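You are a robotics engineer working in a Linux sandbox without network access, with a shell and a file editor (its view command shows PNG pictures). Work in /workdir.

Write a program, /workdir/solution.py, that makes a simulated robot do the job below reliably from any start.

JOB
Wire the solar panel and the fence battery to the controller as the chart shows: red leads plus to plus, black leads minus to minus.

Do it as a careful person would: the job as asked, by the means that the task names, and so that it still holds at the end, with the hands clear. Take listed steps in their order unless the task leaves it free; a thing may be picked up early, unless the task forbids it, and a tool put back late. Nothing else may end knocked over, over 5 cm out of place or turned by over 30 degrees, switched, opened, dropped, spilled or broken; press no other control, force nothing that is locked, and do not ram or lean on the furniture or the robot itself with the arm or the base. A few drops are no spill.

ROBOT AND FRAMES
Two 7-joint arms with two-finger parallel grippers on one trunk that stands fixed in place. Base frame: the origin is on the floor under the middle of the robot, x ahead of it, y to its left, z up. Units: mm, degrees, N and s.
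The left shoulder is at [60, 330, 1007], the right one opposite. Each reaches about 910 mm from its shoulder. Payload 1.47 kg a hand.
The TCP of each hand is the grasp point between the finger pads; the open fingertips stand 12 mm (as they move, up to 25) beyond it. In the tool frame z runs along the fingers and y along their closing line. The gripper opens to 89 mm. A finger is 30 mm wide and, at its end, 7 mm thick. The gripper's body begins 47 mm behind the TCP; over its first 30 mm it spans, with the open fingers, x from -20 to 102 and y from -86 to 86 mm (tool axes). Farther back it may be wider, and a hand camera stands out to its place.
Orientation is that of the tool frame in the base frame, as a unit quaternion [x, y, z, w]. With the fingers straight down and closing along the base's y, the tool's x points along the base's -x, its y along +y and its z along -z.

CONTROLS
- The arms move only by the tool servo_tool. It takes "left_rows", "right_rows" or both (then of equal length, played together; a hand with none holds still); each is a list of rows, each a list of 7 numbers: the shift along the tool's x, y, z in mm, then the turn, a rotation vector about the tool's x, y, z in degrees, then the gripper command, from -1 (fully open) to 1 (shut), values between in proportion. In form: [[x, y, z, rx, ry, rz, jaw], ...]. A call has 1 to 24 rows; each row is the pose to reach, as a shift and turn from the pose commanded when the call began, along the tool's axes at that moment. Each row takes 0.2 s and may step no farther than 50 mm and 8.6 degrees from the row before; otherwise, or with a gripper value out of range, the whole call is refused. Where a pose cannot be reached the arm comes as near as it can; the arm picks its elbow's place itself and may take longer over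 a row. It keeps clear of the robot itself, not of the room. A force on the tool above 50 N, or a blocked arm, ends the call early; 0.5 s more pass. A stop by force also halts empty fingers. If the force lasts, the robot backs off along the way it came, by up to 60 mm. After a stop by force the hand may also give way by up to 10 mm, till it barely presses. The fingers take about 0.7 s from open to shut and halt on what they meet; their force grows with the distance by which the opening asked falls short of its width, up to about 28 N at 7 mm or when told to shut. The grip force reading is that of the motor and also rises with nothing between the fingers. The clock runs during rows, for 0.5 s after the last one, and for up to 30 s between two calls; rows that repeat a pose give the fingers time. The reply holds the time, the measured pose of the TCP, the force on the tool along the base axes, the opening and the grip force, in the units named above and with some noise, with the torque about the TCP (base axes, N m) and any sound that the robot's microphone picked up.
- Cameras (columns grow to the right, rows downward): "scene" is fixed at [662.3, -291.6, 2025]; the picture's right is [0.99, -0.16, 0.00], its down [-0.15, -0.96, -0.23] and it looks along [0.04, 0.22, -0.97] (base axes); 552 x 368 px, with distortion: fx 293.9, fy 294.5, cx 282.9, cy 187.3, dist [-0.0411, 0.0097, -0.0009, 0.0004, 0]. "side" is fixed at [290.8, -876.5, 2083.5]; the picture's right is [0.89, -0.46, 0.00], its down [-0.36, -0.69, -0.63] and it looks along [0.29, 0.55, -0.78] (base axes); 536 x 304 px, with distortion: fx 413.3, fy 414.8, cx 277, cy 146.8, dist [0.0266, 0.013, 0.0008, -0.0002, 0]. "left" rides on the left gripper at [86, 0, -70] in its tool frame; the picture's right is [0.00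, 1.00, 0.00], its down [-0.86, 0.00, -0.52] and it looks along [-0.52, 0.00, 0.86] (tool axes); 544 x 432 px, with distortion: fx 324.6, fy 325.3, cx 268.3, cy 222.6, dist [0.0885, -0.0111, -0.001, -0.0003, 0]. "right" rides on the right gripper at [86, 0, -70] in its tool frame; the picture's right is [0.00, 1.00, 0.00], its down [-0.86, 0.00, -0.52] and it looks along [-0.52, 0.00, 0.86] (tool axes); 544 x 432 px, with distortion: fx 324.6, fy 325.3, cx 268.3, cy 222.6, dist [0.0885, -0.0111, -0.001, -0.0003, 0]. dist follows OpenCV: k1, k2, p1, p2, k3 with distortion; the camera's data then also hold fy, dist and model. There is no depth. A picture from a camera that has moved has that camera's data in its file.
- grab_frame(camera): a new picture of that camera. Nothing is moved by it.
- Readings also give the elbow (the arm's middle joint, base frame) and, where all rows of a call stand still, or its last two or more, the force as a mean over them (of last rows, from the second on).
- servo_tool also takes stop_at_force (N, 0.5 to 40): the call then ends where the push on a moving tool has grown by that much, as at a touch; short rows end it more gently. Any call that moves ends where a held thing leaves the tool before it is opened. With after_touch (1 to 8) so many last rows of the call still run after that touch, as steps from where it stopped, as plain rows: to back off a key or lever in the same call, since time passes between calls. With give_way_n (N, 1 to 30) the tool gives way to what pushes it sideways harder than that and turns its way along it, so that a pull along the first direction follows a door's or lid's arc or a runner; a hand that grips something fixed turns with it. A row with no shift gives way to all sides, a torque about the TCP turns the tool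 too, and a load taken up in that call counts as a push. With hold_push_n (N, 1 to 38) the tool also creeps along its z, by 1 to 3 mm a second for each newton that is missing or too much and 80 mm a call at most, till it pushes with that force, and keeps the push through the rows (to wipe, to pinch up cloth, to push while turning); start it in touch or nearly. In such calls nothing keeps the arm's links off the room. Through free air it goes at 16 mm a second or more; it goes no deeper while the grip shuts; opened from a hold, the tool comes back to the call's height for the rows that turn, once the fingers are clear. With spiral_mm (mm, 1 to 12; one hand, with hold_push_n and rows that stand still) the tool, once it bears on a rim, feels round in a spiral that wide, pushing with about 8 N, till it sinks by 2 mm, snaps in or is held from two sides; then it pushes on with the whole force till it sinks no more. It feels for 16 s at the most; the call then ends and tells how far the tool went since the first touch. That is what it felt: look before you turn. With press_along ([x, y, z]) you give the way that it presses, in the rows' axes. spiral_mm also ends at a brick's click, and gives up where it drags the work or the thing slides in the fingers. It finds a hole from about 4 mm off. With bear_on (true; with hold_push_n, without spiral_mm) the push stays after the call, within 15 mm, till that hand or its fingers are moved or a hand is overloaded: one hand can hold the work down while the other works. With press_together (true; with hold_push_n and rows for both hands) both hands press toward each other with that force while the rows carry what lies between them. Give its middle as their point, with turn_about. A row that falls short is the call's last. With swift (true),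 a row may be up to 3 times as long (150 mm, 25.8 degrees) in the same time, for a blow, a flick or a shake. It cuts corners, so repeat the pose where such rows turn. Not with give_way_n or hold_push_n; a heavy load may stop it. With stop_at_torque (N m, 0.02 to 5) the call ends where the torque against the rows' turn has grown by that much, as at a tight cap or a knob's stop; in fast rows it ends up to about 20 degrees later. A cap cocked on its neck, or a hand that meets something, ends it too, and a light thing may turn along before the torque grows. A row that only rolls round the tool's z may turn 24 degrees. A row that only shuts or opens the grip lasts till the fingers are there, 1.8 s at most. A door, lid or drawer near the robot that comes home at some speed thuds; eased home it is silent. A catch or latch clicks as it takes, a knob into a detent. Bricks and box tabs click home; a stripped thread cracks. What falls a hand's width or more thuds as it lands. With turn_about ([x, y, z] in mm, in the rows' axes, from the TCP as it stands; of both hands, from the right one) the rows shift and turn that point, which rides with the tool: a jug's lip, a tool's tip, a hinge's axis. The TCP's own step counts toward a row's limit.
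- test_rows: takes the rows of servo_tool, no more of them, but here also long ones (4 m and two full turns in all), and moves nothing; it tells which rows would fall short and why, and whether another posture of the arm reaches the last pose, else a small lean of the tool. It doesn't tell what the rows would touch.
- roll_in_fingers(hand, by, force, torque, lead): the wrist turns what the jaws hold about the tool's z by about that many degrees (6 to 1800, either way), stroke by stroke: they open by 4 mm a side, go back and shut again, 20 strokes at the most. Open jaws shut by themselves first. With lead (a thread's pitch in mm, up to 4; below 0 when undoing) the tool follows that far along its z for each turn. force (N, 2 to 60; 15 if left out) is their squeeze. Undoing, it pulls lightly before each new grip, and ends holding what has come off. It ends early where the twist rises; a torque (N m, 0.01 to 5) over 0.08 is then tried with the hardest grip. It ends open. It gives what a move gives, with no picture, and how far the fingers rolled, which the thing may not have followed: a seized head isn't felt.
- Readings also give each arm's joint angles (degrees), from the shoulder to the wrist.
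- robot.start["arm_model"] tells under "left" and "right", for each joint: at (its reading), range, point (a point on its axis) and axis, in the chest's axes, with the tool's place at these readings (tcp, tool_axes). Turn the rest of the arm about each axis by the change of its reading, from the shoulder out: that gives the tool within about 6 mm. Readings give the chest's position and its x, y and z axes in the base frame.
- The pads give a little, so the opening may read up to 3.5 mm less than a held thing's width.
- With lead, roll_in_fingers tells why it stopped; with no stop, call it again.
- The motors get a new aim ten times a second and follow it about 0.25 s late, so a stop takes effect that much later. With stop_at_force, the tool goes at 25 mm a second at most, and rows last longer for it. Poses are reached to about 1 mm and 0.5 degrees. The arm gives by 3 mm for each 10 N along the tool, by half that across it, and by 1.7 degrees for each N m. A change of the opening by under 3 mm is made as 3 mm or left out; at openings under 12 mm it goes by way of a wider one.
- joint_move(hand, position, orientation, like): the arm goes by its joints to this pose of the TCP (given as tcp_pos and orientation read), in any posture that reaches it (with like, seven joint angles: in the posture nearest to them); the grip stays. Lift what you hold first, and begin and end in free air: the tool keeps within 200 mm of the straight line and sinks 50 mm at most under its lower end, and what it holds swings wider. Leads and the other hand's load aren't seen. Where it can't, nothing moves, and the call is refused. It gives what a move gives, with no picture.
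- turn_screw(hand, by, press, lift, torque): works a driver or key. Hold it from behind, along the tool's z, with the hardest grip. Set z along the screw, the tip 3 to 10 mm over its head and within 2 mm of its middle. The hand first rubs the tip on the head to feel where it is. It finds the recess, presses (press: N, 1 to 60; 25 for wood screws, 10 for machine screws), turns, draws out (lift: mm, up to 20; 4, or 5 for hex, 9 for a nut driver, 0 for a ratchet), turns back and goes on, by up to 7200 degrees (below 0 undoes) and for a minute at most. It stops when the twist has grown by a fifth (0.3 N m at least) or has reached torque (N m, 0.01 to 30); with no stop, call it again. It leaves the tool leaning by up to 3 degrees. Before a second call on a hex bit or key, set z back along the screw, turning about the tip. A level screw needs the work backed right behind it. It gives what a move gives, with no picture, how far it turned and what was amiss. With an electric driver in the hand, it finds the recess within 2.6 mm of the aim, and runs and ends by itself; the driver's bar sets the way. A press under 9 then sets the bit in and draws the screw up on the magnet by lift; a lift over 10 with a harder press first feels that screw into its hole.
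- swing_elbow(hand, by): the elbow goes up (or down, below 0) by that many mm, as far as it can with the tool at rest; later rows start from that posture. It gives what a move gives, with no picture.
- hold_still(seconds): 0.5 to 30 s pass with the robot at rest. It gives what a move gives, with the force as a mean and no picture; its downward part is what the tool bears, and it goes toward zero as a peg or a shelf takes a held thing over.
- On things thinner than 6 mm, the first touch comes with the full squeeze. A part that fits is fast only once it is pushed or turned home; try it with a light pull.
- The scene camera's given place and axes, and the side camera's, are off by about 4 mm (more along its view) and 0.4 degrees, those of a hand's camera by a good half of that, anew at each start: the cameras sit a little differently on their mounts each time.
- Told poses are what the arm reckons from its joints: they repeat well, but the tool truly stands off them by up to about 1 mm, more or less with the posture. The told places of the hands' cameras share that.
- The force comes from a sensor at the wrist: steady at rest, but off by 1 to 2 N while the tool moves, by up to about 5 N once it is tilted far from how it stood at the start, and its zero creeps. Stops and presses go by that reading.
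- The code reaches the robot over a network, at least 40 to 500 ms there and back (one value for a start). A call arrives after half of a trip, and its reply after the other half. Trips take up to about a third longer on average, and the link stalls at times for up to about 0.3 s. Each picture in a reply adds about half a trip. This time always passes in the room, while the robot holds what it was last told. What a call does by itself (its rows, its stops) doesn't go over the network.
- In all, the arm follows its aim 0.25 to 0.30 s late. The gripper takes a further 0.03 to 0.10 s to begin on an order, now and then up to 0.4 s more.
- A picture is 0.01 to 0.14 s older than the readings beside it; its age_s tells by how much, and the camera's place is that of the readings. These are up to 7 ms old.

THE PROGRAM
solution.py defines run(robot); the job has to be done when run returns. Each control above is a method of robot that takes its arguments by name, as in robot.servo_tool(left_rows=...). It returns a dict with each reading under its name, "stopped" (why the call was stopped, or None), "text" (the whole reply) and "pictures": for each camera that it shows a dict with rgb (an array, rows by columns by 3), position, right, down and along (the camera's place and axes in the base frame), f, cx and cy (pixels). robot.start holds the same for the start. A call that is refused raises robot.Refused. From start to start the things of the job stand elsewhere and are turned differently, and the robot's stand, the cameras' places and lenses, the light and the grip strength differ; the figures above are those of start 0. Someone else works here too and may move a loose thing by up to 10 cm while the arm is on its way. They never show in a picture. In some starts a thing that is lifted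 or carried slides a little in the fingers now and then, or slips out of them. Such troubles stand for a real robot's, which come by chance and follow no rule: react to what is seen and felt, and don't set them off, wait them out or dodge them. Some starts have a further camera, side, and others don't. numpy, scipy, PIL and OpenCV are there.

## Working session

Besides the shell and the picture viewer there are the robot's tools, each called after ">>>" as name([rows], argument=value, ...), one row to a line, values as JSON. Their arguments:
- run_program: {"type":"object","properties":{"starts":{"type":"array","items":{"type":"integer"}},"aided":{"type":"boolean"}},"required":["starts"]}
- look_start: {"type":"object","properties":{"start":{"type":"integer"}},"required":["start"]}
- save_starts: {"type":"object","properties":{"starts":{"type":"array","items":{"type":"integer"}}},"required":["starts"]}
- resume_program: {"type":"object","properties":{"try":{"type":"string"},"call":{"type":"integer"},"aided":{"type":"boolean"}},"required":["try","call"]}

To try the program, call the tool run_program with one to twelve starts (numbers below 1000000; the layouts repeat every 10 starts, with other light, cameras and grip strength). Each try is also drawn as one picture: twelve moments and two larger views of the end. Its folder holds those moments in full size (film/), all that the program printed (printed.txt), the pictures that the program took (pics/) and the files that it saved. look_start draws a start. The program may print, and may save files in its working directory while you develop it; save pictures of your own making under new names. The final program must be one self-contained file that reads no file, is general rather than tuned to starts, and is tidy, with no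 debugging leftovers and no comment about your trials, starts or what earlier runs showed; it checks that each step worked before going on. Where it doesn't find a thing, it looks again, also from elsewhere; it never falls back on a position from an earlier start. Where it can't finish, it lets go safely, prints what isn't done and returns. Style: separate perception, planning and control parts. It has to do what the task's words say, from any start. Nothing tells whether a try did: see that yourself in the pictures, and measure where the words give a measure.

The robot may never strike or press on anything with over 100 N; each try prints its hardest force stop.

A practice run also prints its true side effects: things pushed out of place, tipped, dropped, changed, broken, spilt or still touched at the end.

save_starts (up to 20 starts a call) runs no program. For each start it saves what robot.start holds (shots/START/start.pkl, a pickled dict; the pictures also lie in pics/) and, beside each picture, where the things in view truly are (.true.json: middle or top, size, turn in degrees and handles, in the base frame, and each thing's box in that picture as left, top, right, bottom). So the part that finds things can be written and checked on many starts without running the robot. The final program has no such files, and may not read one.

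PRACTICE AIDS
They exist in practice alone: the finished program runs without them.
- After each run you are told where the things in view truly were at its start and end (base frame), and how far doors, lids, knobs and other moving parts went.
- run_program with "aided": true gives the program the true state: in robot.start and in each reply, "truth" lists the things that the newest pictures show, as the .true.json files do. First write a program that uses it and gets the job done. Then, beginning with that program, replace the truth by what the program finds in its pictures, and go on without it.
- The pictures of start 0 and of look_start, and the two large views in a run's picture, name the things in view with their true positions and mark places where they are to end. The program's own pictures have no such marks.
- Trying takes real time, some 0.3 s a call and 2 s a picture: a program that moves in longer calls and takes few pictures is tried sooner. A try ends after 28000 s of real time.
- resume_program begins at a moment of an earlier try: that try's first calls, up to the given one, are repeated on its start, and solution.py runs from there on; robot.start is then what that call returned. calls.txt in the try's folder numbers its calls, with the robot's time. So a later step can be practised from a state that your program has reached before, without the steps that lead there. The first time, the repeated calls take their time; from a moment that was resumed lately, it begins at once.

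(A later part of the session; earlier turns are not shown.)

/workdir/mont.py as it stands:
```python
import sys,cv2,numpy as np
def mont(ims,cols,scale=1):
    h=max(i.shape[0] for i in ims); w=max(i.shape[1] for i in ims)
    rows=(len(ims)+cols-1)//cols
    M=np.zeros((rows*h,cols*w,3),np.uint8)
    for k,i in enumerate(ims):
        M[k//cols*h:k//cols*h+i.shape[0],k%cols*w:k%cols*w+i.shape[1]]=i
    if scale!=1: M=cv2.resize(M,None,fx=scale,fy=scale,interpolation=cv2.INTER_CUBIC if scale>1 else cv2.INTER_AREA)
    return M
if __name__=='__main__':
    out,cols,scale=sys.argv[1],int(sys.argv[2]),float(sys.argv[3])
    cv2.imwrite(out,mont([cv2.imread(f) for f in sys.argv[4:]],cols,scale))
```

View /workdir/view/a.png

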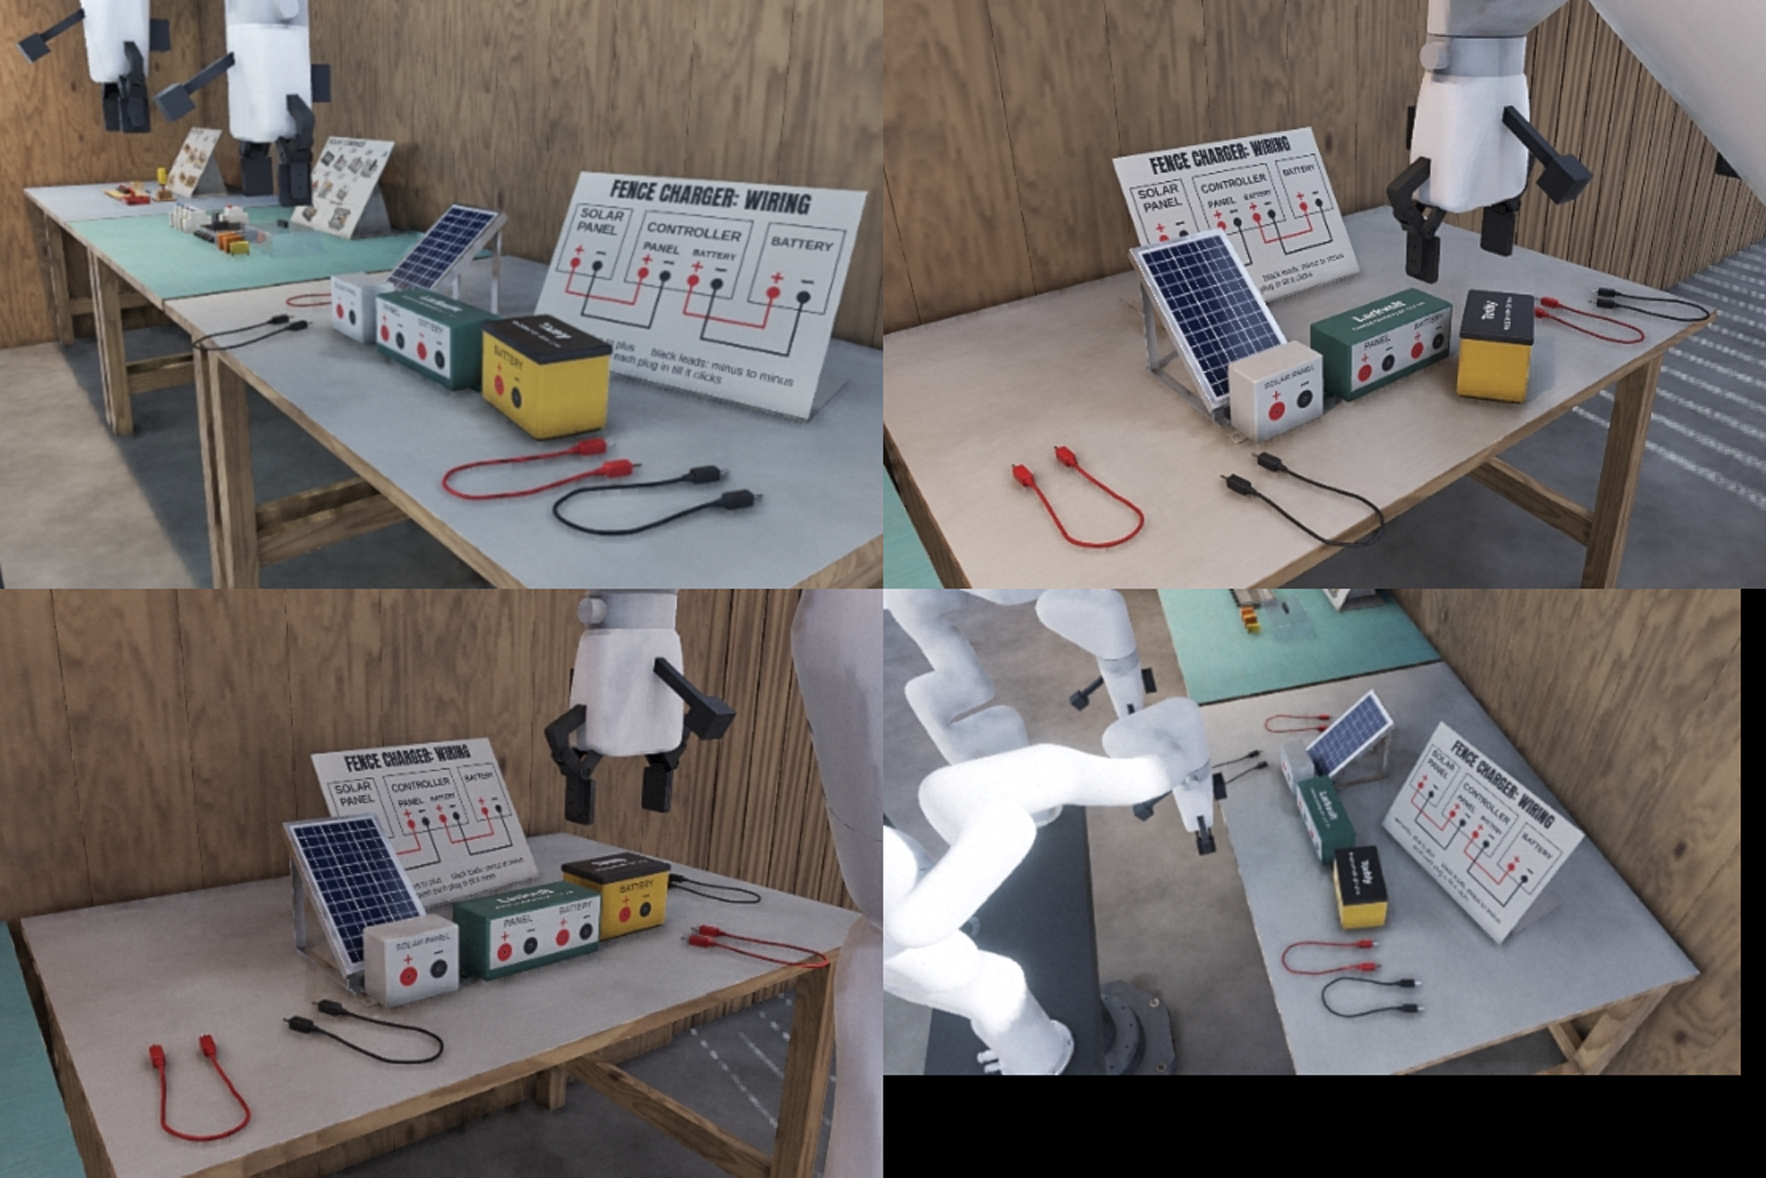

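```bash
cd /workdir; cat > kit.py <<'E'
import numpy as np, cv2, time, pickle
from scipy.spatial.transform import Rotation as Rot
def unit(v):
    v=np.asarray(v,float); return v/np.linalg.norm(v)
def frame(yaw,tilt,flip=False):
    """yaw: heading of fingers' lean (deg); tilt: from straight down towards heading; camera behind unless flip"""
    h=np.array([np.cos(np.radians(yaw)),np.sin(np.radians(yaw)),0]); t=np.radians(tilt)
    z=h*np.sin(t)+np.array([0,0,-np.cos(t)]); x=-(h*np.cos(t)+np.array([0,0,np.sin(t)]))
    if flip: x=-x
    return np.column_stack([x,np.cross(z,x),z])
class Arm:
    def __init__(s,robot,name):
        s.r=robot; s.n=name; s.jaw=-1; s.take(robot.start); s.cp,s.cR=s.p,s.R
    def take(s,rep):
        s.rep=rep; s.p=np.array(rep[s.n+'_tcp_pos'],float); s.R=Rot.from_quat(rep[s.n+'_orientation']).as_matrix()
        s.f=np.array(rep[s.n+'_ft_force']); s.w=rep[s.n+'_width']; s.q=rep.get(s.n+'_joint angles')
    def go(s,p=None,R=None,jaw=None,step=40,astep=8,hold=0,**kw):
        p=s.cp if p is None else np.array(p,float); R=s.cR if R is None else R
        if jaw is not None: s.jaw=jaw
        while True:
            d=s.cR.T@(p-s.cp); rv=Rot.from_matrix(s.cR.T@R).as_rotvec(degrees=True)
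            n=int(max(1,np.ceil(np.linalg.norm(d)/step),np.ceil(np.linalg.norm(rv)/astep)))
            m=min(n,24-hold)
            rows=[[*map(float,d*k/n),*map(float,rv*k/n),s.jaw] for k in range(1,m+1)]
            rows+= [rows[-1]]*hold
            rep=s.r.servo_tool(**{s.n+'_rows':rows},**kw); s.take(rep)
            s.cp=s.cp+s.cR@d*m/n; s.cR=s.cR@Rot.from_rotvec(rv*m/n,degrees=True).as_matrix()
            if rep['stopped'] or np.linalg.norm(s.cp-s.p)>8 or 'hold_push_n' in kw:
                s.cp,s.cR=s.p,s.R; return rep
            if m==n: return rep
LOG=[]
def snap(robot,cam,tag=''):
    rep=robot.grab_frame(camera=cam); pic=rep['pictures'][cam]
    LOG.append((tag,cam,dict(pic),{k:v for k,v in rep.items() if k!='pictures'}))
    pickle.dump(LOG,open('log.pkl','wb'))
    return rep
def project(pic,P):
    P=np.atleast_2d(P).astype(float)-pic['position']
    z=P@pic['along']; x=P@pic['right']/z; y=P@pic['down']/z
    k1,k2,p1,p2,k3=pic['dist']; r2=x*x+y*y; g=1+k1*r2+k2*r2*r2+k3*r2**3
    return np.column_stack([pic['cx']+pic['f']*(x*g+2*p1*x*y+p2*(r2+2*x*x)),pic['cy']+pic['fy']*(y*g+p1*(r2+2*y*y)+2*p2*x*y)])
def rays(pic,uv):
    K=np.array([[pic['f'],0,pic['cx']],[0,pic['fy'],pic['cy']],[0,0,1]])
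    n=cv2.undistortPoints(np.array(uv,float).reshape(-1,1,2),K,np.array(pic['dist'],float)).reshape(-1,2)
    d=n[:,:1]*pic['right']+n[:,1:]*pic['down']+pic['along']
    return d/np.linalg.norm(d,axis=1,keepdims=True)
def onplane(pic,uv,p0,n):
    d=rays(pic,uv); t=(np.array(p0,float)-pic['position'])@n/(d@n); return pic['position']+d*t[:,None]
E
cat > exp1.py <<'E'
def run(robot):
    L=Arm(robot,'left'); R=Arm(robot,'right')
    t=time.time()
    rep=L.go([560,200,900],frame(0,15)); print(rep['text'], list(rep['pictures']), list(rep), time.time()-t)
    t=time.time(); rep=snap(robot,'left','a'); print(rep['text'],list(rep),time.time()-t)
    L.go([600,230,830],frame(0,15)); snap(robot,'left')
    L.go([600,130,830],frame(0,15)); snap(robot,'left')
    L.go([600,130,830],frame(0,15),jaw=0.7,hold=3); snap(robot,'left'); print(L.w)
    L.go([600,130,830],frame(0,15),jaw=1,hold=3); snap(robot,'left'); print(L.w)
    L.go([660,350,830],frame(0,0),jaw=-1); snap(robot,'left')
    L.go([690,350,800],frame(0,0),jaw=-1); snap(robot,'left')
    L.go([690,350,900],frame(0,0),jaw=-1); snap(robot,'left')
    R.go([600,-20,850],frame(0,15)); snap(robot,'right')
    R.go([600,-170,830],frame(0,15)); snap(robot,'right')
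    R.go([740,-330,810],frame(0,5)); snap(robot,'right')
    R.go([600,-150,850],frame(0,0),jaw=1); 
    R.go([600,-150,780],frame(0,0),jaw=1); 
    rep=R.go([600,-150,740],step=3,stop_at_force=4); print(rep['text'])
    R.go([600,-150,790],jaw=0.68,hold=3); print(R.w)
    rep=R.go([600,-150,740],step=3,stop_at_force=4); print(rep['text'])
    R.go([600,-150,790],jaw=0.3,hold=3); print(R.w)
    rep=R.go([600,-150,740],step=3,stop_at_force=4); print(rep['text'])
    R.go([600,-150,790],jaw=-1,hold=3); print(R.w)
    rep=R.go([600,-150,740],step=3,stop_at_force=4); print(rep['text'])
    R.go([600,-150,850]); 
    rep=robot.test_rows(right_rows=[[-300,0,100,0,0,0,-1]]); print(rep)
    print(dir(robot))
E
cat kit.py exp1.py > solution.py
```

```text
(no output)
```

>>> run_program(starts=[1], aided=true)

```text
start 1: the program ran to its end; ended at 45 s after 33 calls; force stops 1, the hardest at 50 N; side effects: none; picture: runs/002_start1/film.png
truly, at the start (base frame, mm): red lead middle [770.0, 485.0, 743.0]; red plug middle [881.0, 474.0, 747.0], turned -110.0 degrees; red plug middle [863.0, 423.0, 747.0], turned -110.0 degrees; black lead middle [542.0, 328.0, 743.0]; black plug middle [641.0, 377.0, 747.0], turned -78.0 degrees; black plug middle [652.0, 324.0, 747.0], turned -78.0 degrees; red lead middle [615.0, -298.0, 743.0]; red plug middle [726.0, -301.0, 747.0], turned -106.0 degrees; red plug middle [712.0, -353.0, 747.0], turned -106.0 degrees; black lead middle [665.0, -406.0, 743.0]; black plug middle [775.0, -414.0, 747.0], turned -108.0 degrees; black plug middle [759.0, -465.0, 747.0], turned -108.0 degrees; fence battery middle [749.0, -187.0, 793.0], turned -101.0 degrees
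truly, at the end (base frame, mm): red lead middle [770.0, 485.0, 743.0]; red plug middle [881.0, 474.0, 747.0], turned -110.0 degrees; red plug middle [863.0, 423.0, 747.0], turned -110.0 degrees; black lead middle [542.0, 328.0, 743.0]; black plug middle [641.0, 377.0, 747.0], turned -78.0 degrees; black plug middle [652.0, 324.0, 747.0], turned -78.0 degrees; red lead middle [615.0, -298.0, 743.0]; red plug middle [726.0, -301.0, 747.0], turned -106.0 degrees; red plug middle [712.0, -353.0, 747.0], turned -106.0 degrees; black lead middle [665.0, -406.0, 743.0]; black plug middle [775.0, -414.0, 747.0], turned -108.0 degrees; black plug middle [759.0, -465.0, 747.0], turned -108.0 degrees; fence battery middle [749.0, -187.0, 793.0], turned -101.0 degrees; wiring chart middle [1034.0, -160.0, 873.0], turned -75.0 degrees
0, 432.0, 747.0], [858.0, 483.0, 747.0]], 'top_z': 747.0}, {'name': 'red plug', 'centre': [881.0, 474.0, 747.0], 'size': [14.0, 14.0, 54.0], 'yaw': -110.0, 'tilt': 90, 'foot_top_z': [740.0, 754.0]}, {'name': 'red plug', 'centre': [863.0, 423.0, 747.0], 'size': [14.0, 14.0, 54.0], 'yaw': -110.0, 'tilt': 90, 'foot_top_z': [740.0, 754.0]}, {'name': 'black lead', 'centre': [542.0, 328.0, 743.0], 'corners': [[617.0, 372.0, 747.0], [479.0, 338.0, 742.0], [493.0, 291.0, 742.0], [628.0, 319.0, 747.0]], 'top_z': 747.0}, {'name': 'black plug', 'centre': [641.0, 377.0, 747.0], 'size': [14.0, 14.0, 54.0], 'yaw': -78.0, 'tilt': 90, 'foot_top_z': [740.0, 754.0]}, {'name': 'black plug', 'centre': [652.0, 324.0, 747.0], 'size': [14.0, 14.0, 54.0], 'yaw': -78.0, 'tilt': 90, 'foot_top_z': [740.0, 754.0]}, {'name': 'red lead', 'centre': [615.0, -298.0, 743.0], 'corners': [[568.0, -255.0, 742.0], [549.0, -301.0, 742.0], [688.0, -347.0, 747.0], [702.0, -295.0, 747.0]],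 'top_z': 747.0}, {'name': 'red plug', 'centre': [726.0, -301.0, 747.0], 'size': [14.0, 14.0, 54.0], 'yaw': -106.0, 'tilt': 90, 'foot_top_z': [740.0, 754.0]}, {'name': 'red plug', 'centre': [712.0, -353.0, 747.0], 'size': [14.0, 14.0, 54.0], 'yaw': -106.0, 'tilt': 90, 'foot_top_z': [740.0, 754.0]}, {'name': 'black lead', 'centre': [665.0, -406.0, 743.0], 'corners': [[615.0, -366.0, 742.0], [604.0, -415.0, 742.0], [735.0, -457.0, 747.0], [751.0, -406.0, 747.0]], 'top_z': 747.0}, {'name': 'black plug', 'centre': [775.0, -414.0, 747.0], 'size': [14.0, 14.0, 54.0], 'yaw': -108.0, 'tilt': 90, 'foot_top_z': [740.0, 754.0]}, {'name': 'black plug', 'centre': [759.0, -465.0, 747.0], 'size': [14.0, 14.0, 54.0], 'yaw': -108.0, 'tilt': 90, 'foot_top_z': [740.0, 754.0]}, {'name': 'fence battery', 'centre': [749.0, -187.0, 793.0], 'size': [151.0, 98.0, 106.0], 'yaw': -101.0, 'tilt': 0, 'foot_top_z': [740.0, 846.0]}, {'name': 'wiring chart', 'centre': [1034.0, -160.0, 873.0], 'size': [420.0, 193.0, 265.0], 'yaw': -75.0, 'tilt': 0, 'foot_top_z': [740.0, 1005.0]}], 'pictures': {}}
['Refused', '__class__', '__delattr__', '__dict__', '__dir__', '__doc__', '__eq__', '__firstlineno__', '__format__', '__ge__', '__getattr__', '__getattribute__', '__getstate__', '__gt__', '__hash__', '__init__', '__init_subclass__', '__le__', '__lt__', '__module__', '__ne__', '__new__', '__reduce__', '__reduce_ex__', '__repr__', '__setattr__', '__sizeof__', '__static_attributes__', '__str__', '__subclasshook__', '__weakref__', '_answer', '_n', 'start']
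```

```bash
cd /workdir; ls -R runs/002_start1 | head -70; cut -c1-400 runs/002_start1/printed.txt | grep -v '^left_\(tor\|el\|joint\)\|chest' | head -150; cat runs/002_start1/calls.txt | cut -c1-200
```

```text
runs/002_start1:
calls.txt
film
film.png
log.pkl
pics
printed.txt
solution.py

runs/002_start1/film:
00_0s.png
01_6s.png
02_6s.png
03_11s.png
04_17s.png
05_24s.png
06_24s.png
07_30s.png
08_35s.png
09_43s.png
10_43s.png
11_45s.png

runs/002_start1/pics:
000_left.json
000_left.png
000_right.json
000_right.png
000_scene.json
000_scene.png
000_side.json
000_side.png
002_left.json
002_left.png
004_left.json
004_left.png
007_left.json
007_left.png
009_left.json
009_left.png
011_left.json
011_left.png
014_left.json
014_left.png
016_left.json
016_left.png
019_left.json
019_left.png
021_right.json
021_right.png
023_right.json
023_right.png
026_right.json
026_right.png
time_s: 2.1
left_tcp_pos: [559.6, 200.8, 900.8]
left_orientation: [0.002, 0.992, 0.0, 0.129]
left_ft_force: [0.2, 0.2, 0.4]
left_width: 88.8
left_finger_force: 0.1
right_tcp_pos: [443.1, -133.3, 1029.1]
right_orientation: [0.0, 1.0, 0.0, 0.0]
right_ft_force: [-0.1, 0.1, 0.0]
right_torque: [-0.02, 0.0, 0.0]
right_width: 88.8
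right_finger_force: 0.0
right_joint angles: [57.6, -10.6, -28.0, 116.7, -5.2, 72.8, -148.5]
right_elbow: [76.0, -350.1, 1304.0]
left joints allow a turn about the tool's z of: [10.0, -360.0]
taken ['stopped', 'text', 'taken', 'truth', 'pictures'] 0.6429133415222168
13.6
0.0
time_s: 29.6
left_tcp_pos: [690.3, 349.9, 899.9]
left_orientation: [0.001, 1.0, 0.0, 0.0]
left_ft_force: [0.0, 0.0, -0.1]
left_width: 88.8
left_finger_force: 0.0
right_tcp_pos: [600.5, -151.8, 764.6]
right_orientation: [0.001, 1.0, -0.001, 0.001]
right_ft_force: [0.0, 0.2, 0.5]
right_torque: [-0.04, 0.02, 0.0]
right_width: 0.0
right_finger_force: 22.5
right_joint angles: [15.5, 34.6, 3.1, 104.3, -2.9, 41.1, -159.6]
right_elbow: [261.0, -271.0, 1218.0]
right joints allow a turn about the tool's z of: [360.0, -50.0]
stops so far: 1, the hardest at 50 N
stopped in row 7 (right hand): the force on the tool changed by as much as was asked; the commanded pose now lies on the row's line, as far along as the tool got
14.0
time_s: 33.9
left_tcp_pos: [690.3, 349.9, 899.9]
left_orientation: [0.001, 1.0, 0.0, 0.0]
left_ft_force: [0.0, -0.1, -0.1]
left_width: 88.8
left_finger_force: 0.0
right_tcp_pos: [600.4, -149.7, 765.3]
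right_orientation: [0.001, 1.0, -0.001, 0.001]
right_ft_force: [0.1, 0.0, 0.8]
right_torque: [-0.02, 0.04, 0.0]
right_width: 14.0
right_finger_force: 0.0
right_joint angles: [15.1, 34.6, 3.7, 104.2, -3.4, 41.3, -159.1]
right_elbow: [261.0, -272.2, 1217.9]
right joints allow a turn about the tool's z of: [360.0, -50.0]
stops so far: 1, the hardest at 50 N
stopped in row 11 (right hand): the force on the tool changed by as much as was asked; the commanded pose now lies on the row's line, as far along as the tool got
30.8
time_s: 38.1
left_tcp_pos: [690.3, 349.9, 899.9]
left_orientation: [0.001, 1.0, 0.0, 0.0]
left_ft_force: [0.1, 0.0, -0.1]
left_width: 88.8
left_finger_force: 0.0
right_tcp_pos: [599.8, -149.8, 765.3]
right_orientation: [0.001, 1.0, -0.001, 0.001]
right_ft_force: [0.2, -0.2, 0.8]
right_torque: [0.01, 0.03, 0.01]
right_width: 30.8
right_finger_force: 0.1
right_joint angles: [14.6, 34.6, 4.2, 104.4, -3.8, 41.2, -158.8]
right_elbow: [262.1, -273.0, 1219.1]
right joints allow a turn about the tool's z of: [360.0, -50.0]
stops so far: 1, the hardest at 50 N
stopped in row 10 (right hand): the force on the tool changed by as much as was asked; the commanded pose now lies on the row's line, as far along as the tool got
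88.8
time_s: 43.2
left_tcp_pos: [690.3, 349.9, 899.9]
left_orientation: [0.001, 1.0, 0.0, 0.0]
left_ft_force: [0.0, 0.0, -0.2]
left_width: 88.8
left_finger_force: 0.1
right_tcp_pos: [600.1, -150.5, 752.8]
right_orientation: [0.002, 1.0, -0.002, 0.0]
right_ft_force: [0.7, 0.0, 1.2]
right_torque: [0.02, 0.05, -0.01]
right_width: 88.8
right_finger_force: 0.4
right_joint angles: [14.1, 36.1, 4.8, 104.2, -4.7, 39.9, -158.2]
right_elbow: [267.1, -273.0, 1212.9]
right joints allow a turn about the tool's z of: [360.0, -50.0]
stops so far: 1, the hardest at 50 N
stopped in row 15 (right hand): the force on the tool changed by as much as was asked; the commanded pose now lies on the row's line, as far along as the tool got
{'stopped': None, 'text': 'right hand would fall short: row 1 (row 1: the arm is stretched; short by 146.0 mm and 0.0 degrees; no clear posture reaches the last pose from here)', 'right hand would fall short': 'row 1 (row 1: the arm is stretched; short by 146.0 mm and 0.0 degrees; no clear posture reaches the last pose from here)', 'truth': [{'name': 'red lead', 'centre': [770.0, 485.0, 743.0], 'c
['Refused', '__class__', '__delattr__', '__dict__', '__dir__', '__doc__', '__eq__', '__firstlineno__', '__format__', '__ge__', '__getattr__', '__getattribute__', '__getstate__', '__gt__', '__hash__', '__init__', '__init_subclass__', '__le__', '__lt__', '__module__', '__ne__', '__new__', '__reduce__', '__reduce_ex__', '__repr__', '__setattr__', '__sizeof__', '__static_attributes__', '__str__', '__s
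1 2.1 s servo_tool
2 2.2 s grab_frame
3 3.7 s servo_tool
4 3.8 s grab_frame
5 5.9 s servo_tool
6 6.1 s grab_frame
7 9.0 s servo_tool
8 9.1 s grab_frame
9 10.9 s servo_tool
10 11.0 s grab_frame
11 13.8 s servo_tool
12 13.9 s grab_frame
13 15.0 s servo_tool
14 15.2 s grab_frame
15 17.3 s servo_tool
16 17.4 s grab_frame
17 19.6 s servo_tool
18 19.7 s grab_frame
19 22.0 s servo_tool
20 22.2 s grab_frame
21 23.9 s servo_tool
22 24.0 s grab_frame
23 26.3 s servo_tool
24 27.6 s servo_tool
25 29.6 s servo_tool
26 31.1 s servo_tool
27 33.9 s servo_tool
28 35.4 s servo_tool
29 38.1 s servo_tool
30 39.6 s servo_tool
31 43.2 s servo_tool
32 44.5 s servo_tool
33 44.6 s test_rows
```

View /workdir/runs/002_start1/film.png

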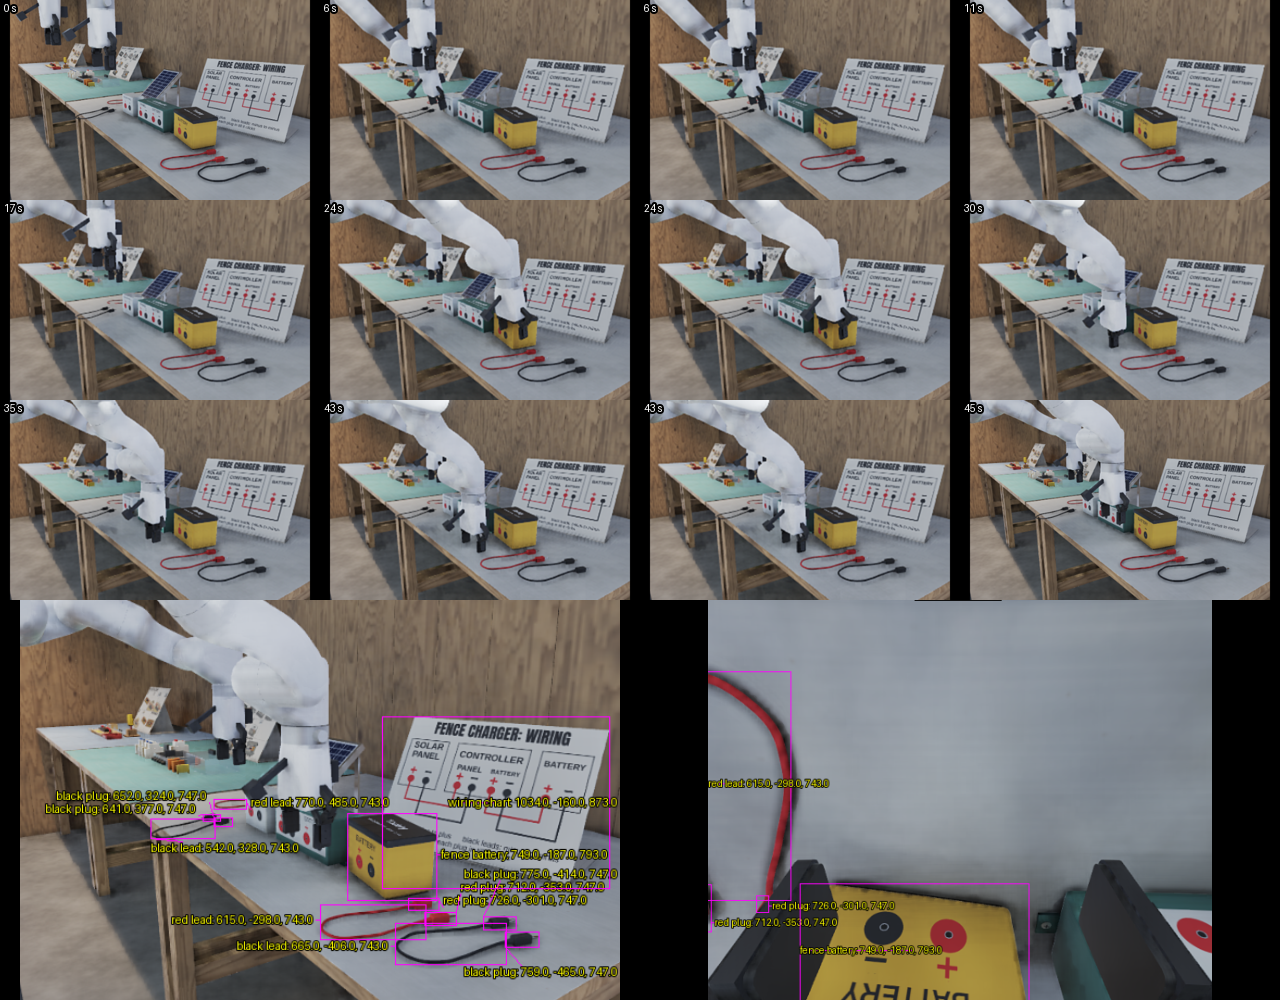

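```bash
cd /workdir; grep -n "\['" runs/002_start1/printed.txt | cut -c1-900 | head -3; python3 - <<'E'
import cv2,glob
from mont import mont
fs=sorted(f for f in glob.glob('runs/002_start1/pics/*.png') if '000_' not in f)
print(fs)
cv2.imwrite('view/a.png',mont([cv2.rotate(cv2.imread(f),cv2.ROTATE_180) for f in fs],3))
E
```

```text
20:chest axes: [[1.0, 0.0, 0.0001], [0.0, 1.0, 0.0], [-0.0001, 0.0, 1.0]] [] ['stopped', 'text', 'time_s', 'left_tcp_pos', 'left_orientation', 'left_ft_force', 'left_torque', 'left_width', 'left_finger_force', 'left_joint angles', 'left_elbow', 'right_tcp_pos', 'right_orientation', 'right_ft_force', 'right_torque', 'right_width', 'right_finger_force', 'right_joint angles', 'right_elbow', "left joints allow a turn about the tool's z of", 'chest position', 'chest axes', 'truth', 'pictures'] 0.6083164215087891
21:taken ['stopped', 'text', 'taken', 'truth', 'pictures'] 0.6429133415222168
116:['Refused', '__class__', '__delattr__', '__dict__', '__dir__', '__doc__', '__eq__', '__firstlineno__', '__format__', '__ge__', '__getattr__', '__getattribute__', '__getstate__', '__gt__', '__hash__', '__init__', '__init_subclass__', '__le__', '__lt__', '__module__', '__ne__', '__new__', '__reduce__', '__reduce_ex__', '__repr__', '__setattr__', '__sizeof__', '__static_attributes__', '__str__', '__subclasshook__', '__weakref__', '_answer', '_n', 'start']
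['runs/002_start1/pics/002_left.png', 'runs/002_start1/pics/004_left.png', 'runs/002_start1/pics/007_left.png', 'runs/002_start1/pics/009_left.png', 'runs/002_start1/pics/011_left.png', 'runs/002_start1/pics/014_left.png', 'runs/002_start1/pics/016_left.png', 'runs/002_start1/pics/019_left.png', 'runs/002_start1/pics/021_right.png', 'runs/002_start1/pics/023_right.png', 'runs/002_start1/pics/026_right.png']
```

View /workdir/view/a.png

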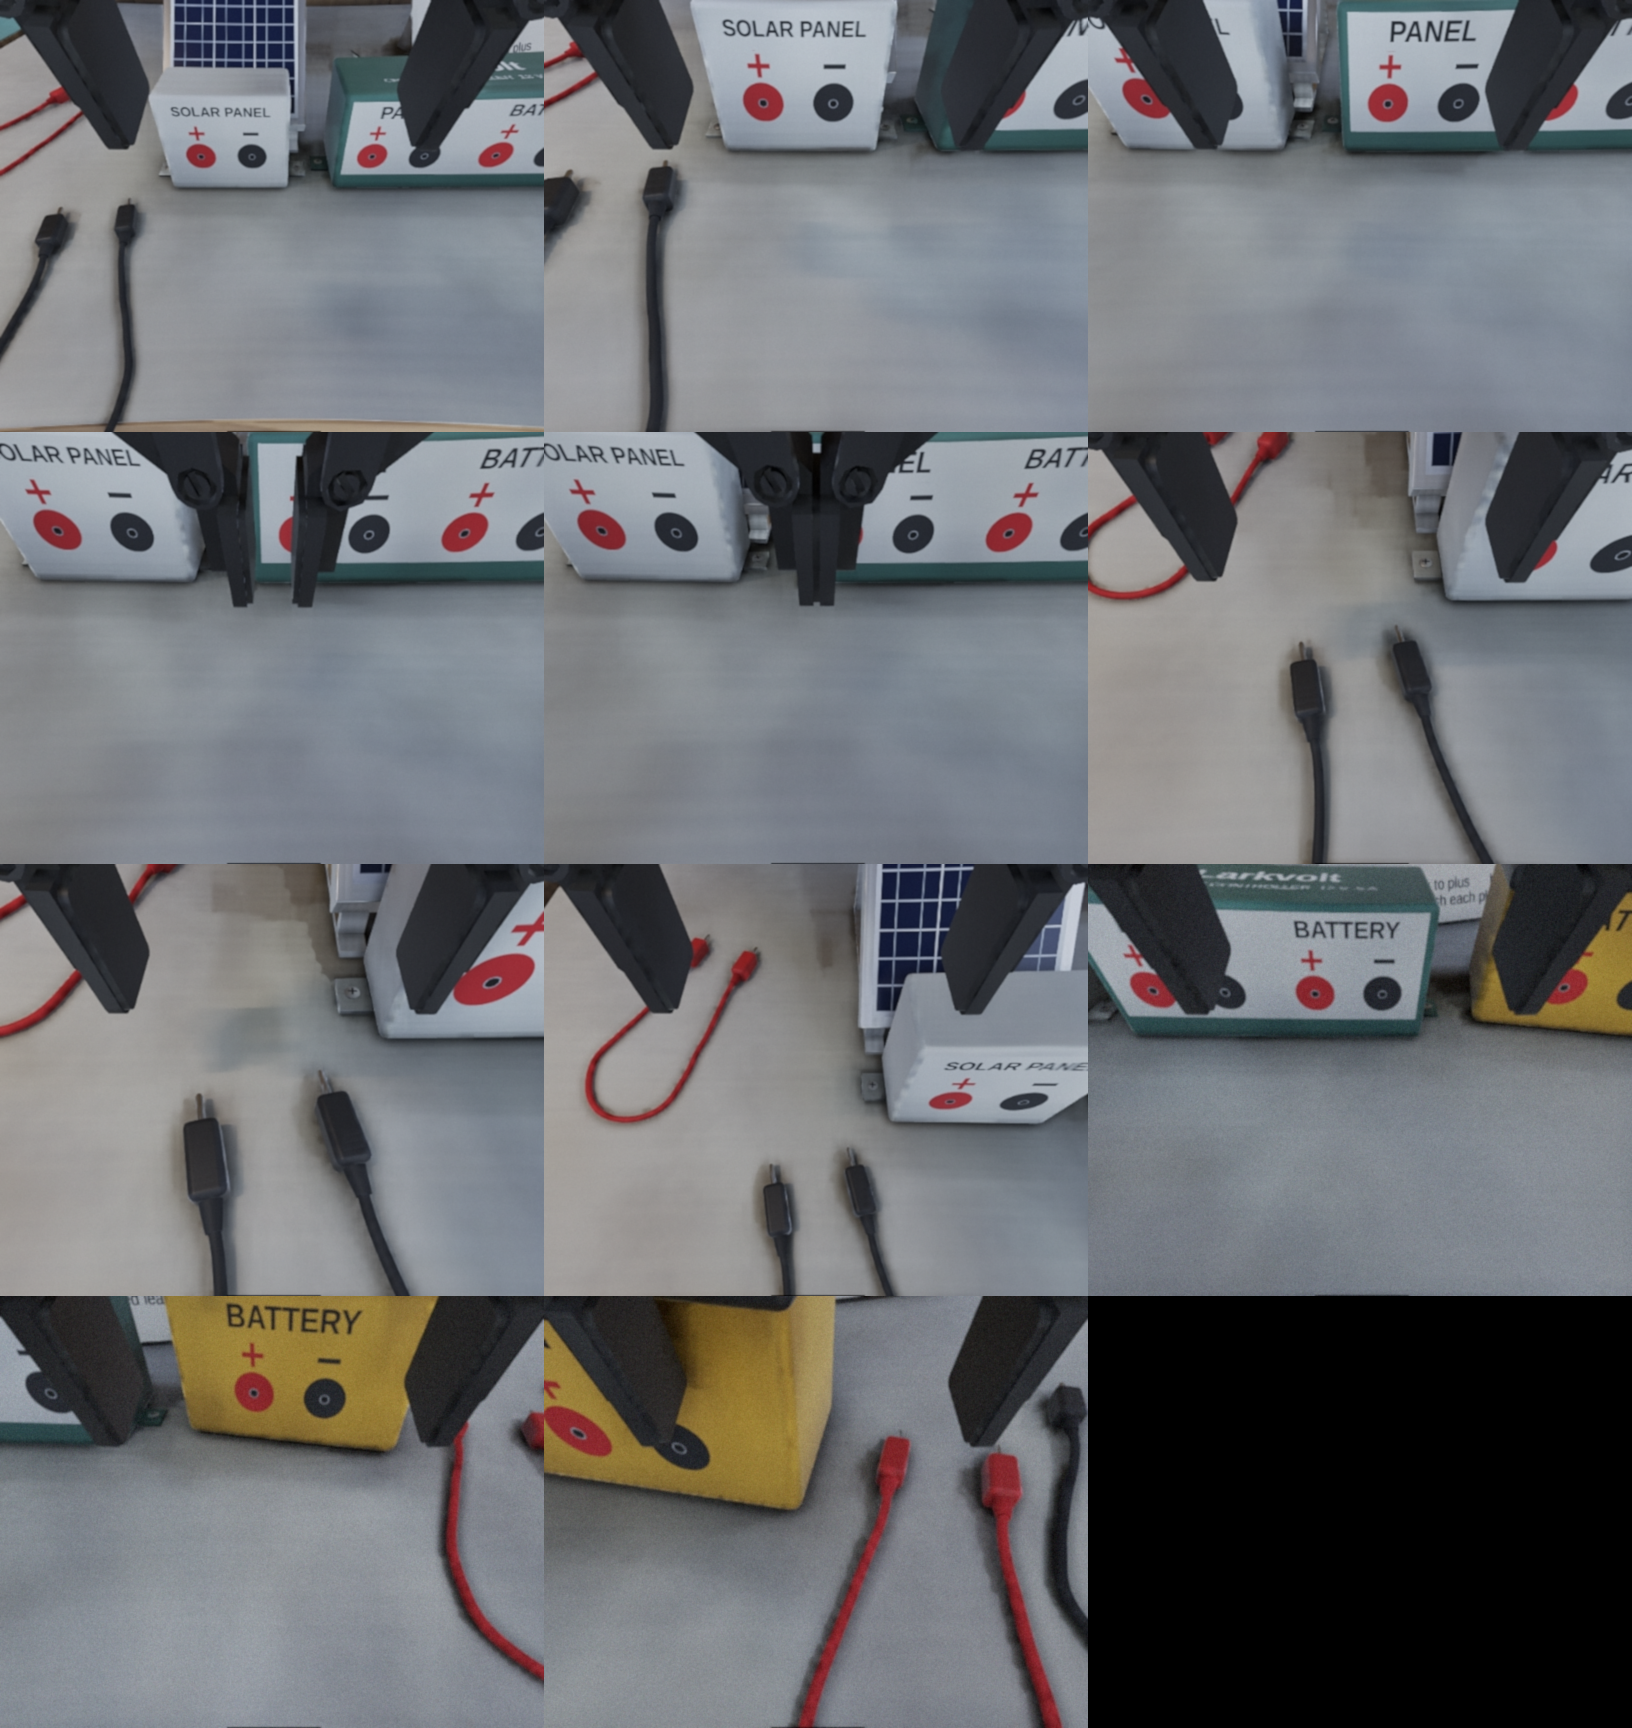

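```bash
cd /workdir; cat > m1.py <<'E'
from kit import *
from mont import mont
log=pickle.load(open('runs/002_start1/log.pkl','rb'))
pics=[l[2] for l in log]
def un(u,v): return (543-u,431-v)
def tri(obs):
    A=np.zeros((3,3));b=np.zeros(3)
    for i,uv in obs:
        d=rays(pics[i],[un(*uv)])[0]; M=np.eye(3)-np.outer(d,d); A+=M; b+=M@pics[i]['position']
    P=np.linalg.solve(A,b); return P.round(1),[np.round(project(pics[i],P)[0]-un(*uv),1) for i,uv in obs]
print('panel+',tri([(0,(201,156)),(1,(763-544,103)),(3,(57,530-432)),(6,(493,983-864)),(7,(950-544,1101-864))]))
print('panel-',tri([(0,(252,156)),(1,(833-544,103)),(3,(132,532-432)),(7,(1023-544,1101-864))]))
print('cp+',tri([(0,(372,156)),(2,(1388-1088,103))]))
print('cp-',tri([(0,(424,156)),(2,(1458-1088,103)),(3,(369,534-432))]))
print('cb+',tri([(0,(495,155)),(3,(465,534-432))]))
def rect(pic,o,ex,ey,w,h,s):
    u,v=np.meshgrid(np.arange(w*s)/s,np.arange(h*s)/s)
    P=np.array(o)+u[...,None]*np.array(ex)+v[...,None]*np.array(ey)
    m=project(pic,P.reshape(-1,3)).reshape(h*s,w*s,2).astype(np.float32)
    return cv2.remap(pic['rgb'][...,::-1],m[...,0],m[...,1],cv2.INTER_CUBIC)
def grid(im,s,step=10):
    im=im.copy()
    for k in range(0,im.shape[1],step*s): im[::4,k]=(0,255,0)
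    for k in range(0,im.shape[0],step*s): im[k,::4]=(0,255,0)
    return im
a=np.radians(12); e=np.array([np.cos(a),np.sin(a),0]); n=np.array([-np.sin(a),np.cos(a),0])
ims=[grid(rect(pics[6],np.array([641,377,z])-50*e+20*n,e,-n,100,40,8),8) for z in (747,754)]
ims+=[grid(rect(pics[7],np.array([641,377,z])-50*e+20*n,e,-n,100,40,8),8) for z in (747,754)]
cv2.imwrite('view/a.png',mont(ims,2))
E
python3 m1.py
```

```text
panel+ (array([698.5, 266.3, 778. ]), [array([ 0.4, -0.5]), array([-0.2,  0.4]), array([-0.4, -0.8]), array([-0.8,  1.9]), array([-0.1, -0.1])])
panel- (array([699. , 221.3, 778. ]), [array([ 0.3, -0.2]), array([-0.2,  0.5]), array([-0.3, -0.3]), array([-0.1,  0.1])])
cp+ (array([697.6, 115.5, 778.5]), [array([ 0. , -0.1]), array([-0.1,  0.1])])
cp- (array([697. ,  71.1, 778.5]), [array([-0.1,  0.1]), array([-0.1,  0.1]), array([ 0.3, -0.2])])
cb+ (array([701.9,   8.9, 775. ]), [array([-0.,  0.]), array([ 0.1, -0. ])])
```

View /workdir/view/a.png

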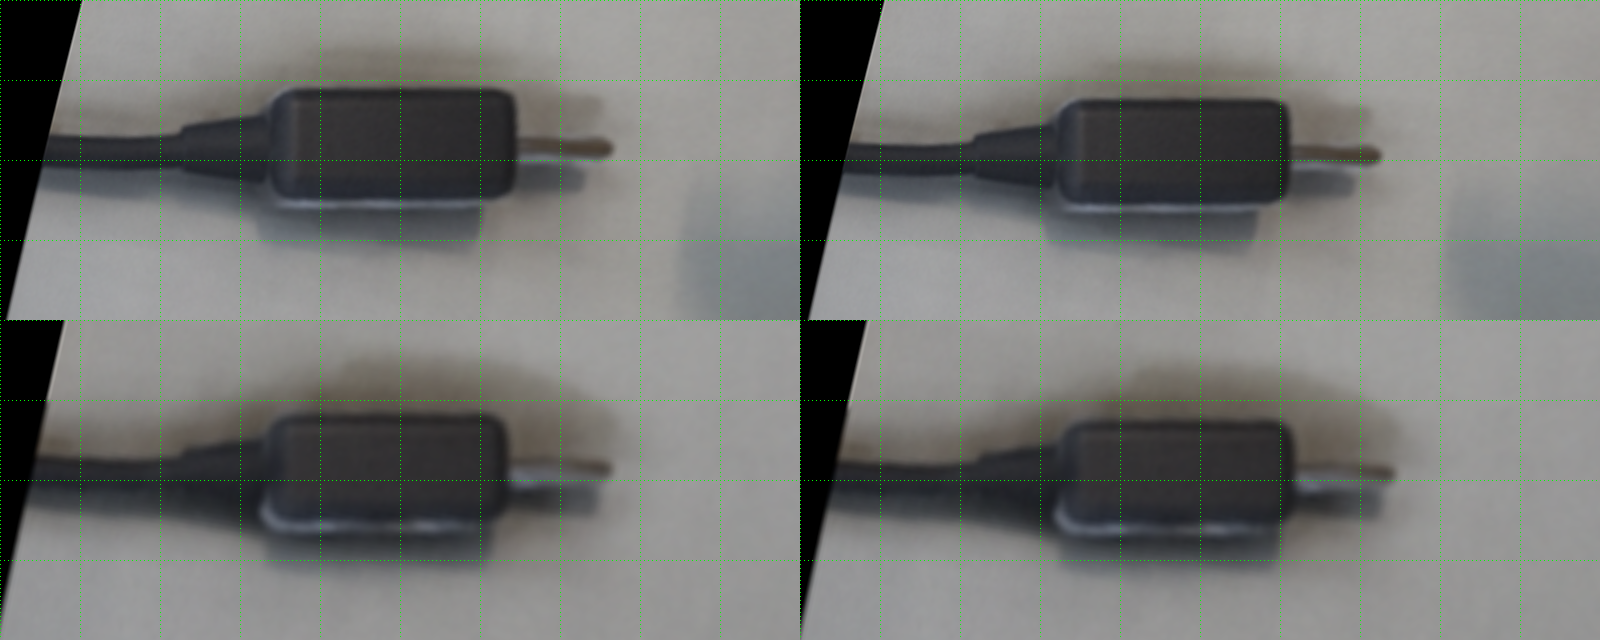

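```bash
cd /workdir; cat > exp2.py <<'E'
def show(robot,tag,cams=('scene',)):
    for c in cams: rep=snap(robot,c,tag)
    print(tag,[(t['name'][:7],t['centre'],t.get('yaw'),t.get('tilt')) for t in rep['truth'] if 'plug' in t['name'] and t['centre'][1]>-50])
    print('   ',[(t['name'][:7],t.get('corners')) for t in rep['truth'] if 'lead' in t['name'] and t['centre'][1]>-50])
    return rep['truth']
def brief(A,tag):
    r=A.rep; print(tag,'t',r['time_s'],'p',A.p,'f',A.f,'tq',r[A.n+'_torque'],'w',A.w,r[A.n+'_finger_force'],'|',r['stopped'],'|',[l for l in r['text'].split('\n') if not l.startswith(('left','right','chest','time'))])
def pick(robot,A,c,yaw):
    h=np.array([np.cos(np.radians(yaw)),np.sin(np.radians(yaw)),0]); p=np.array(c,float)-5*h
    A.go([*p[:2],860],frame(yaw,0),jaw=0.3)
    A.go([*p[:2],785]); A.go([*p[:2],767],step=6,stop_at_force=5); brief(A,'down')
    A.go(jaw=1,hold=2); brief(A,'shut')
def insert(robot,A,s):
    s=np.array(s,float); tcp=s+[-32,0,20]
    A.go(tcp+[-15,0,0],frame(0,0),step=15,astep=4); show(robot,'pre',('left','scene'))
    A.go(tcp+[-3,0,0],step=4,hold=2); brief(A,'near'); snap(robot,'left')
    for k in range(1,7):
        A.go(tcp+[-3+3*k,0,0],step=1,hold=2,stop_at_force=15); brief(A,'push%d'%k)
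        if A.rep['stopped']: break
    show(robot,'pushed',('left',))
    A.go(hold=2,hold_push_n=20,spiral_mm=4,press_along=[-1,0,0]); brief(A,'spiral')
    show(robot,'spiral',('left',))
    A.go(A.p+[-3,0,0],step=1,hold=2); brief(A,'pull')
    A.go(jaw=0.45,hold=2); A.go(A.p+[0,0,60],step=15); show(robot,'done',('left','scene'))
def run(robot):
    L=Arm(robot,'left')
    pick(robot,L,[652,324,747],12)
    L.go(L.cp+[0,0,31],step=10); show(robot,'lift',('left','scene'))
    L.go([640,280,798],step=15); show(robot,'mid')
    insert(robot,L,[698.7,221.3,778])
    L.go([560,220,930],jaw=-1); t=show(robot,'end',('scene','left'))
    b=[x for x in t if x['name']=='black plug' and x['centre'][1]>0 and x['centre'][2]<760][0]
    pick(robot,L,b['centre'],b['yaw']+90)
    L.go(L.cp+[0,0,70],step=10); show(robot,'lift',('left','scene'))
    L.go([590,221,840],step=15); show(robot,'mid')
    L.go([600,70,840],step=15); show(robot,'mid')
    insert(robot,L,[698,70.7,778])
    L.go([560,150,930],jaw=-1); t=show(robot,'end',('scene','left'))
E
cat kit.py exp2.py > solution.py
cat > rm.py <<'E'
import sys,cv2,glob
from mont import mont
d=glob.glob('runs/%03d_*'%int(sys.argv[1]))[0]
a=int(sys.argv[2]) if len(sys.argv)>2 else 1; b=int(sys.argv[3]) if len(sys.argv)>3 else 9999
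cols=int(sys.argv[4]) if len(sys.argv)>4 else 4; sc=float(sys.argv[5]) if len(sys.argv)>5 else 0.8
fs=sorted((f for f in glob.glob(d+'/pics/*.png') if a<=int(f.split('/')[-1].split('_')[0])<=b),key=lambda f:int(f.split('/')[-1].split('_')[0]))
ims=[]
for f in fs:
    im=cv2.imread(f)
    if 'left' in f or 'right' in f: im=cv2.rotate(im,cv2.ROTATE_180)
    cv2.putText(im,f.split('/')[-1][:-4],(5,im.shape[0]-8),0,0.7,(0,255,255),2); ims.append(im)
print(len(ims)); cv2.imwrite('view/a.png',mont(ims,cols,sc))
E
```

```text
(no output)
```

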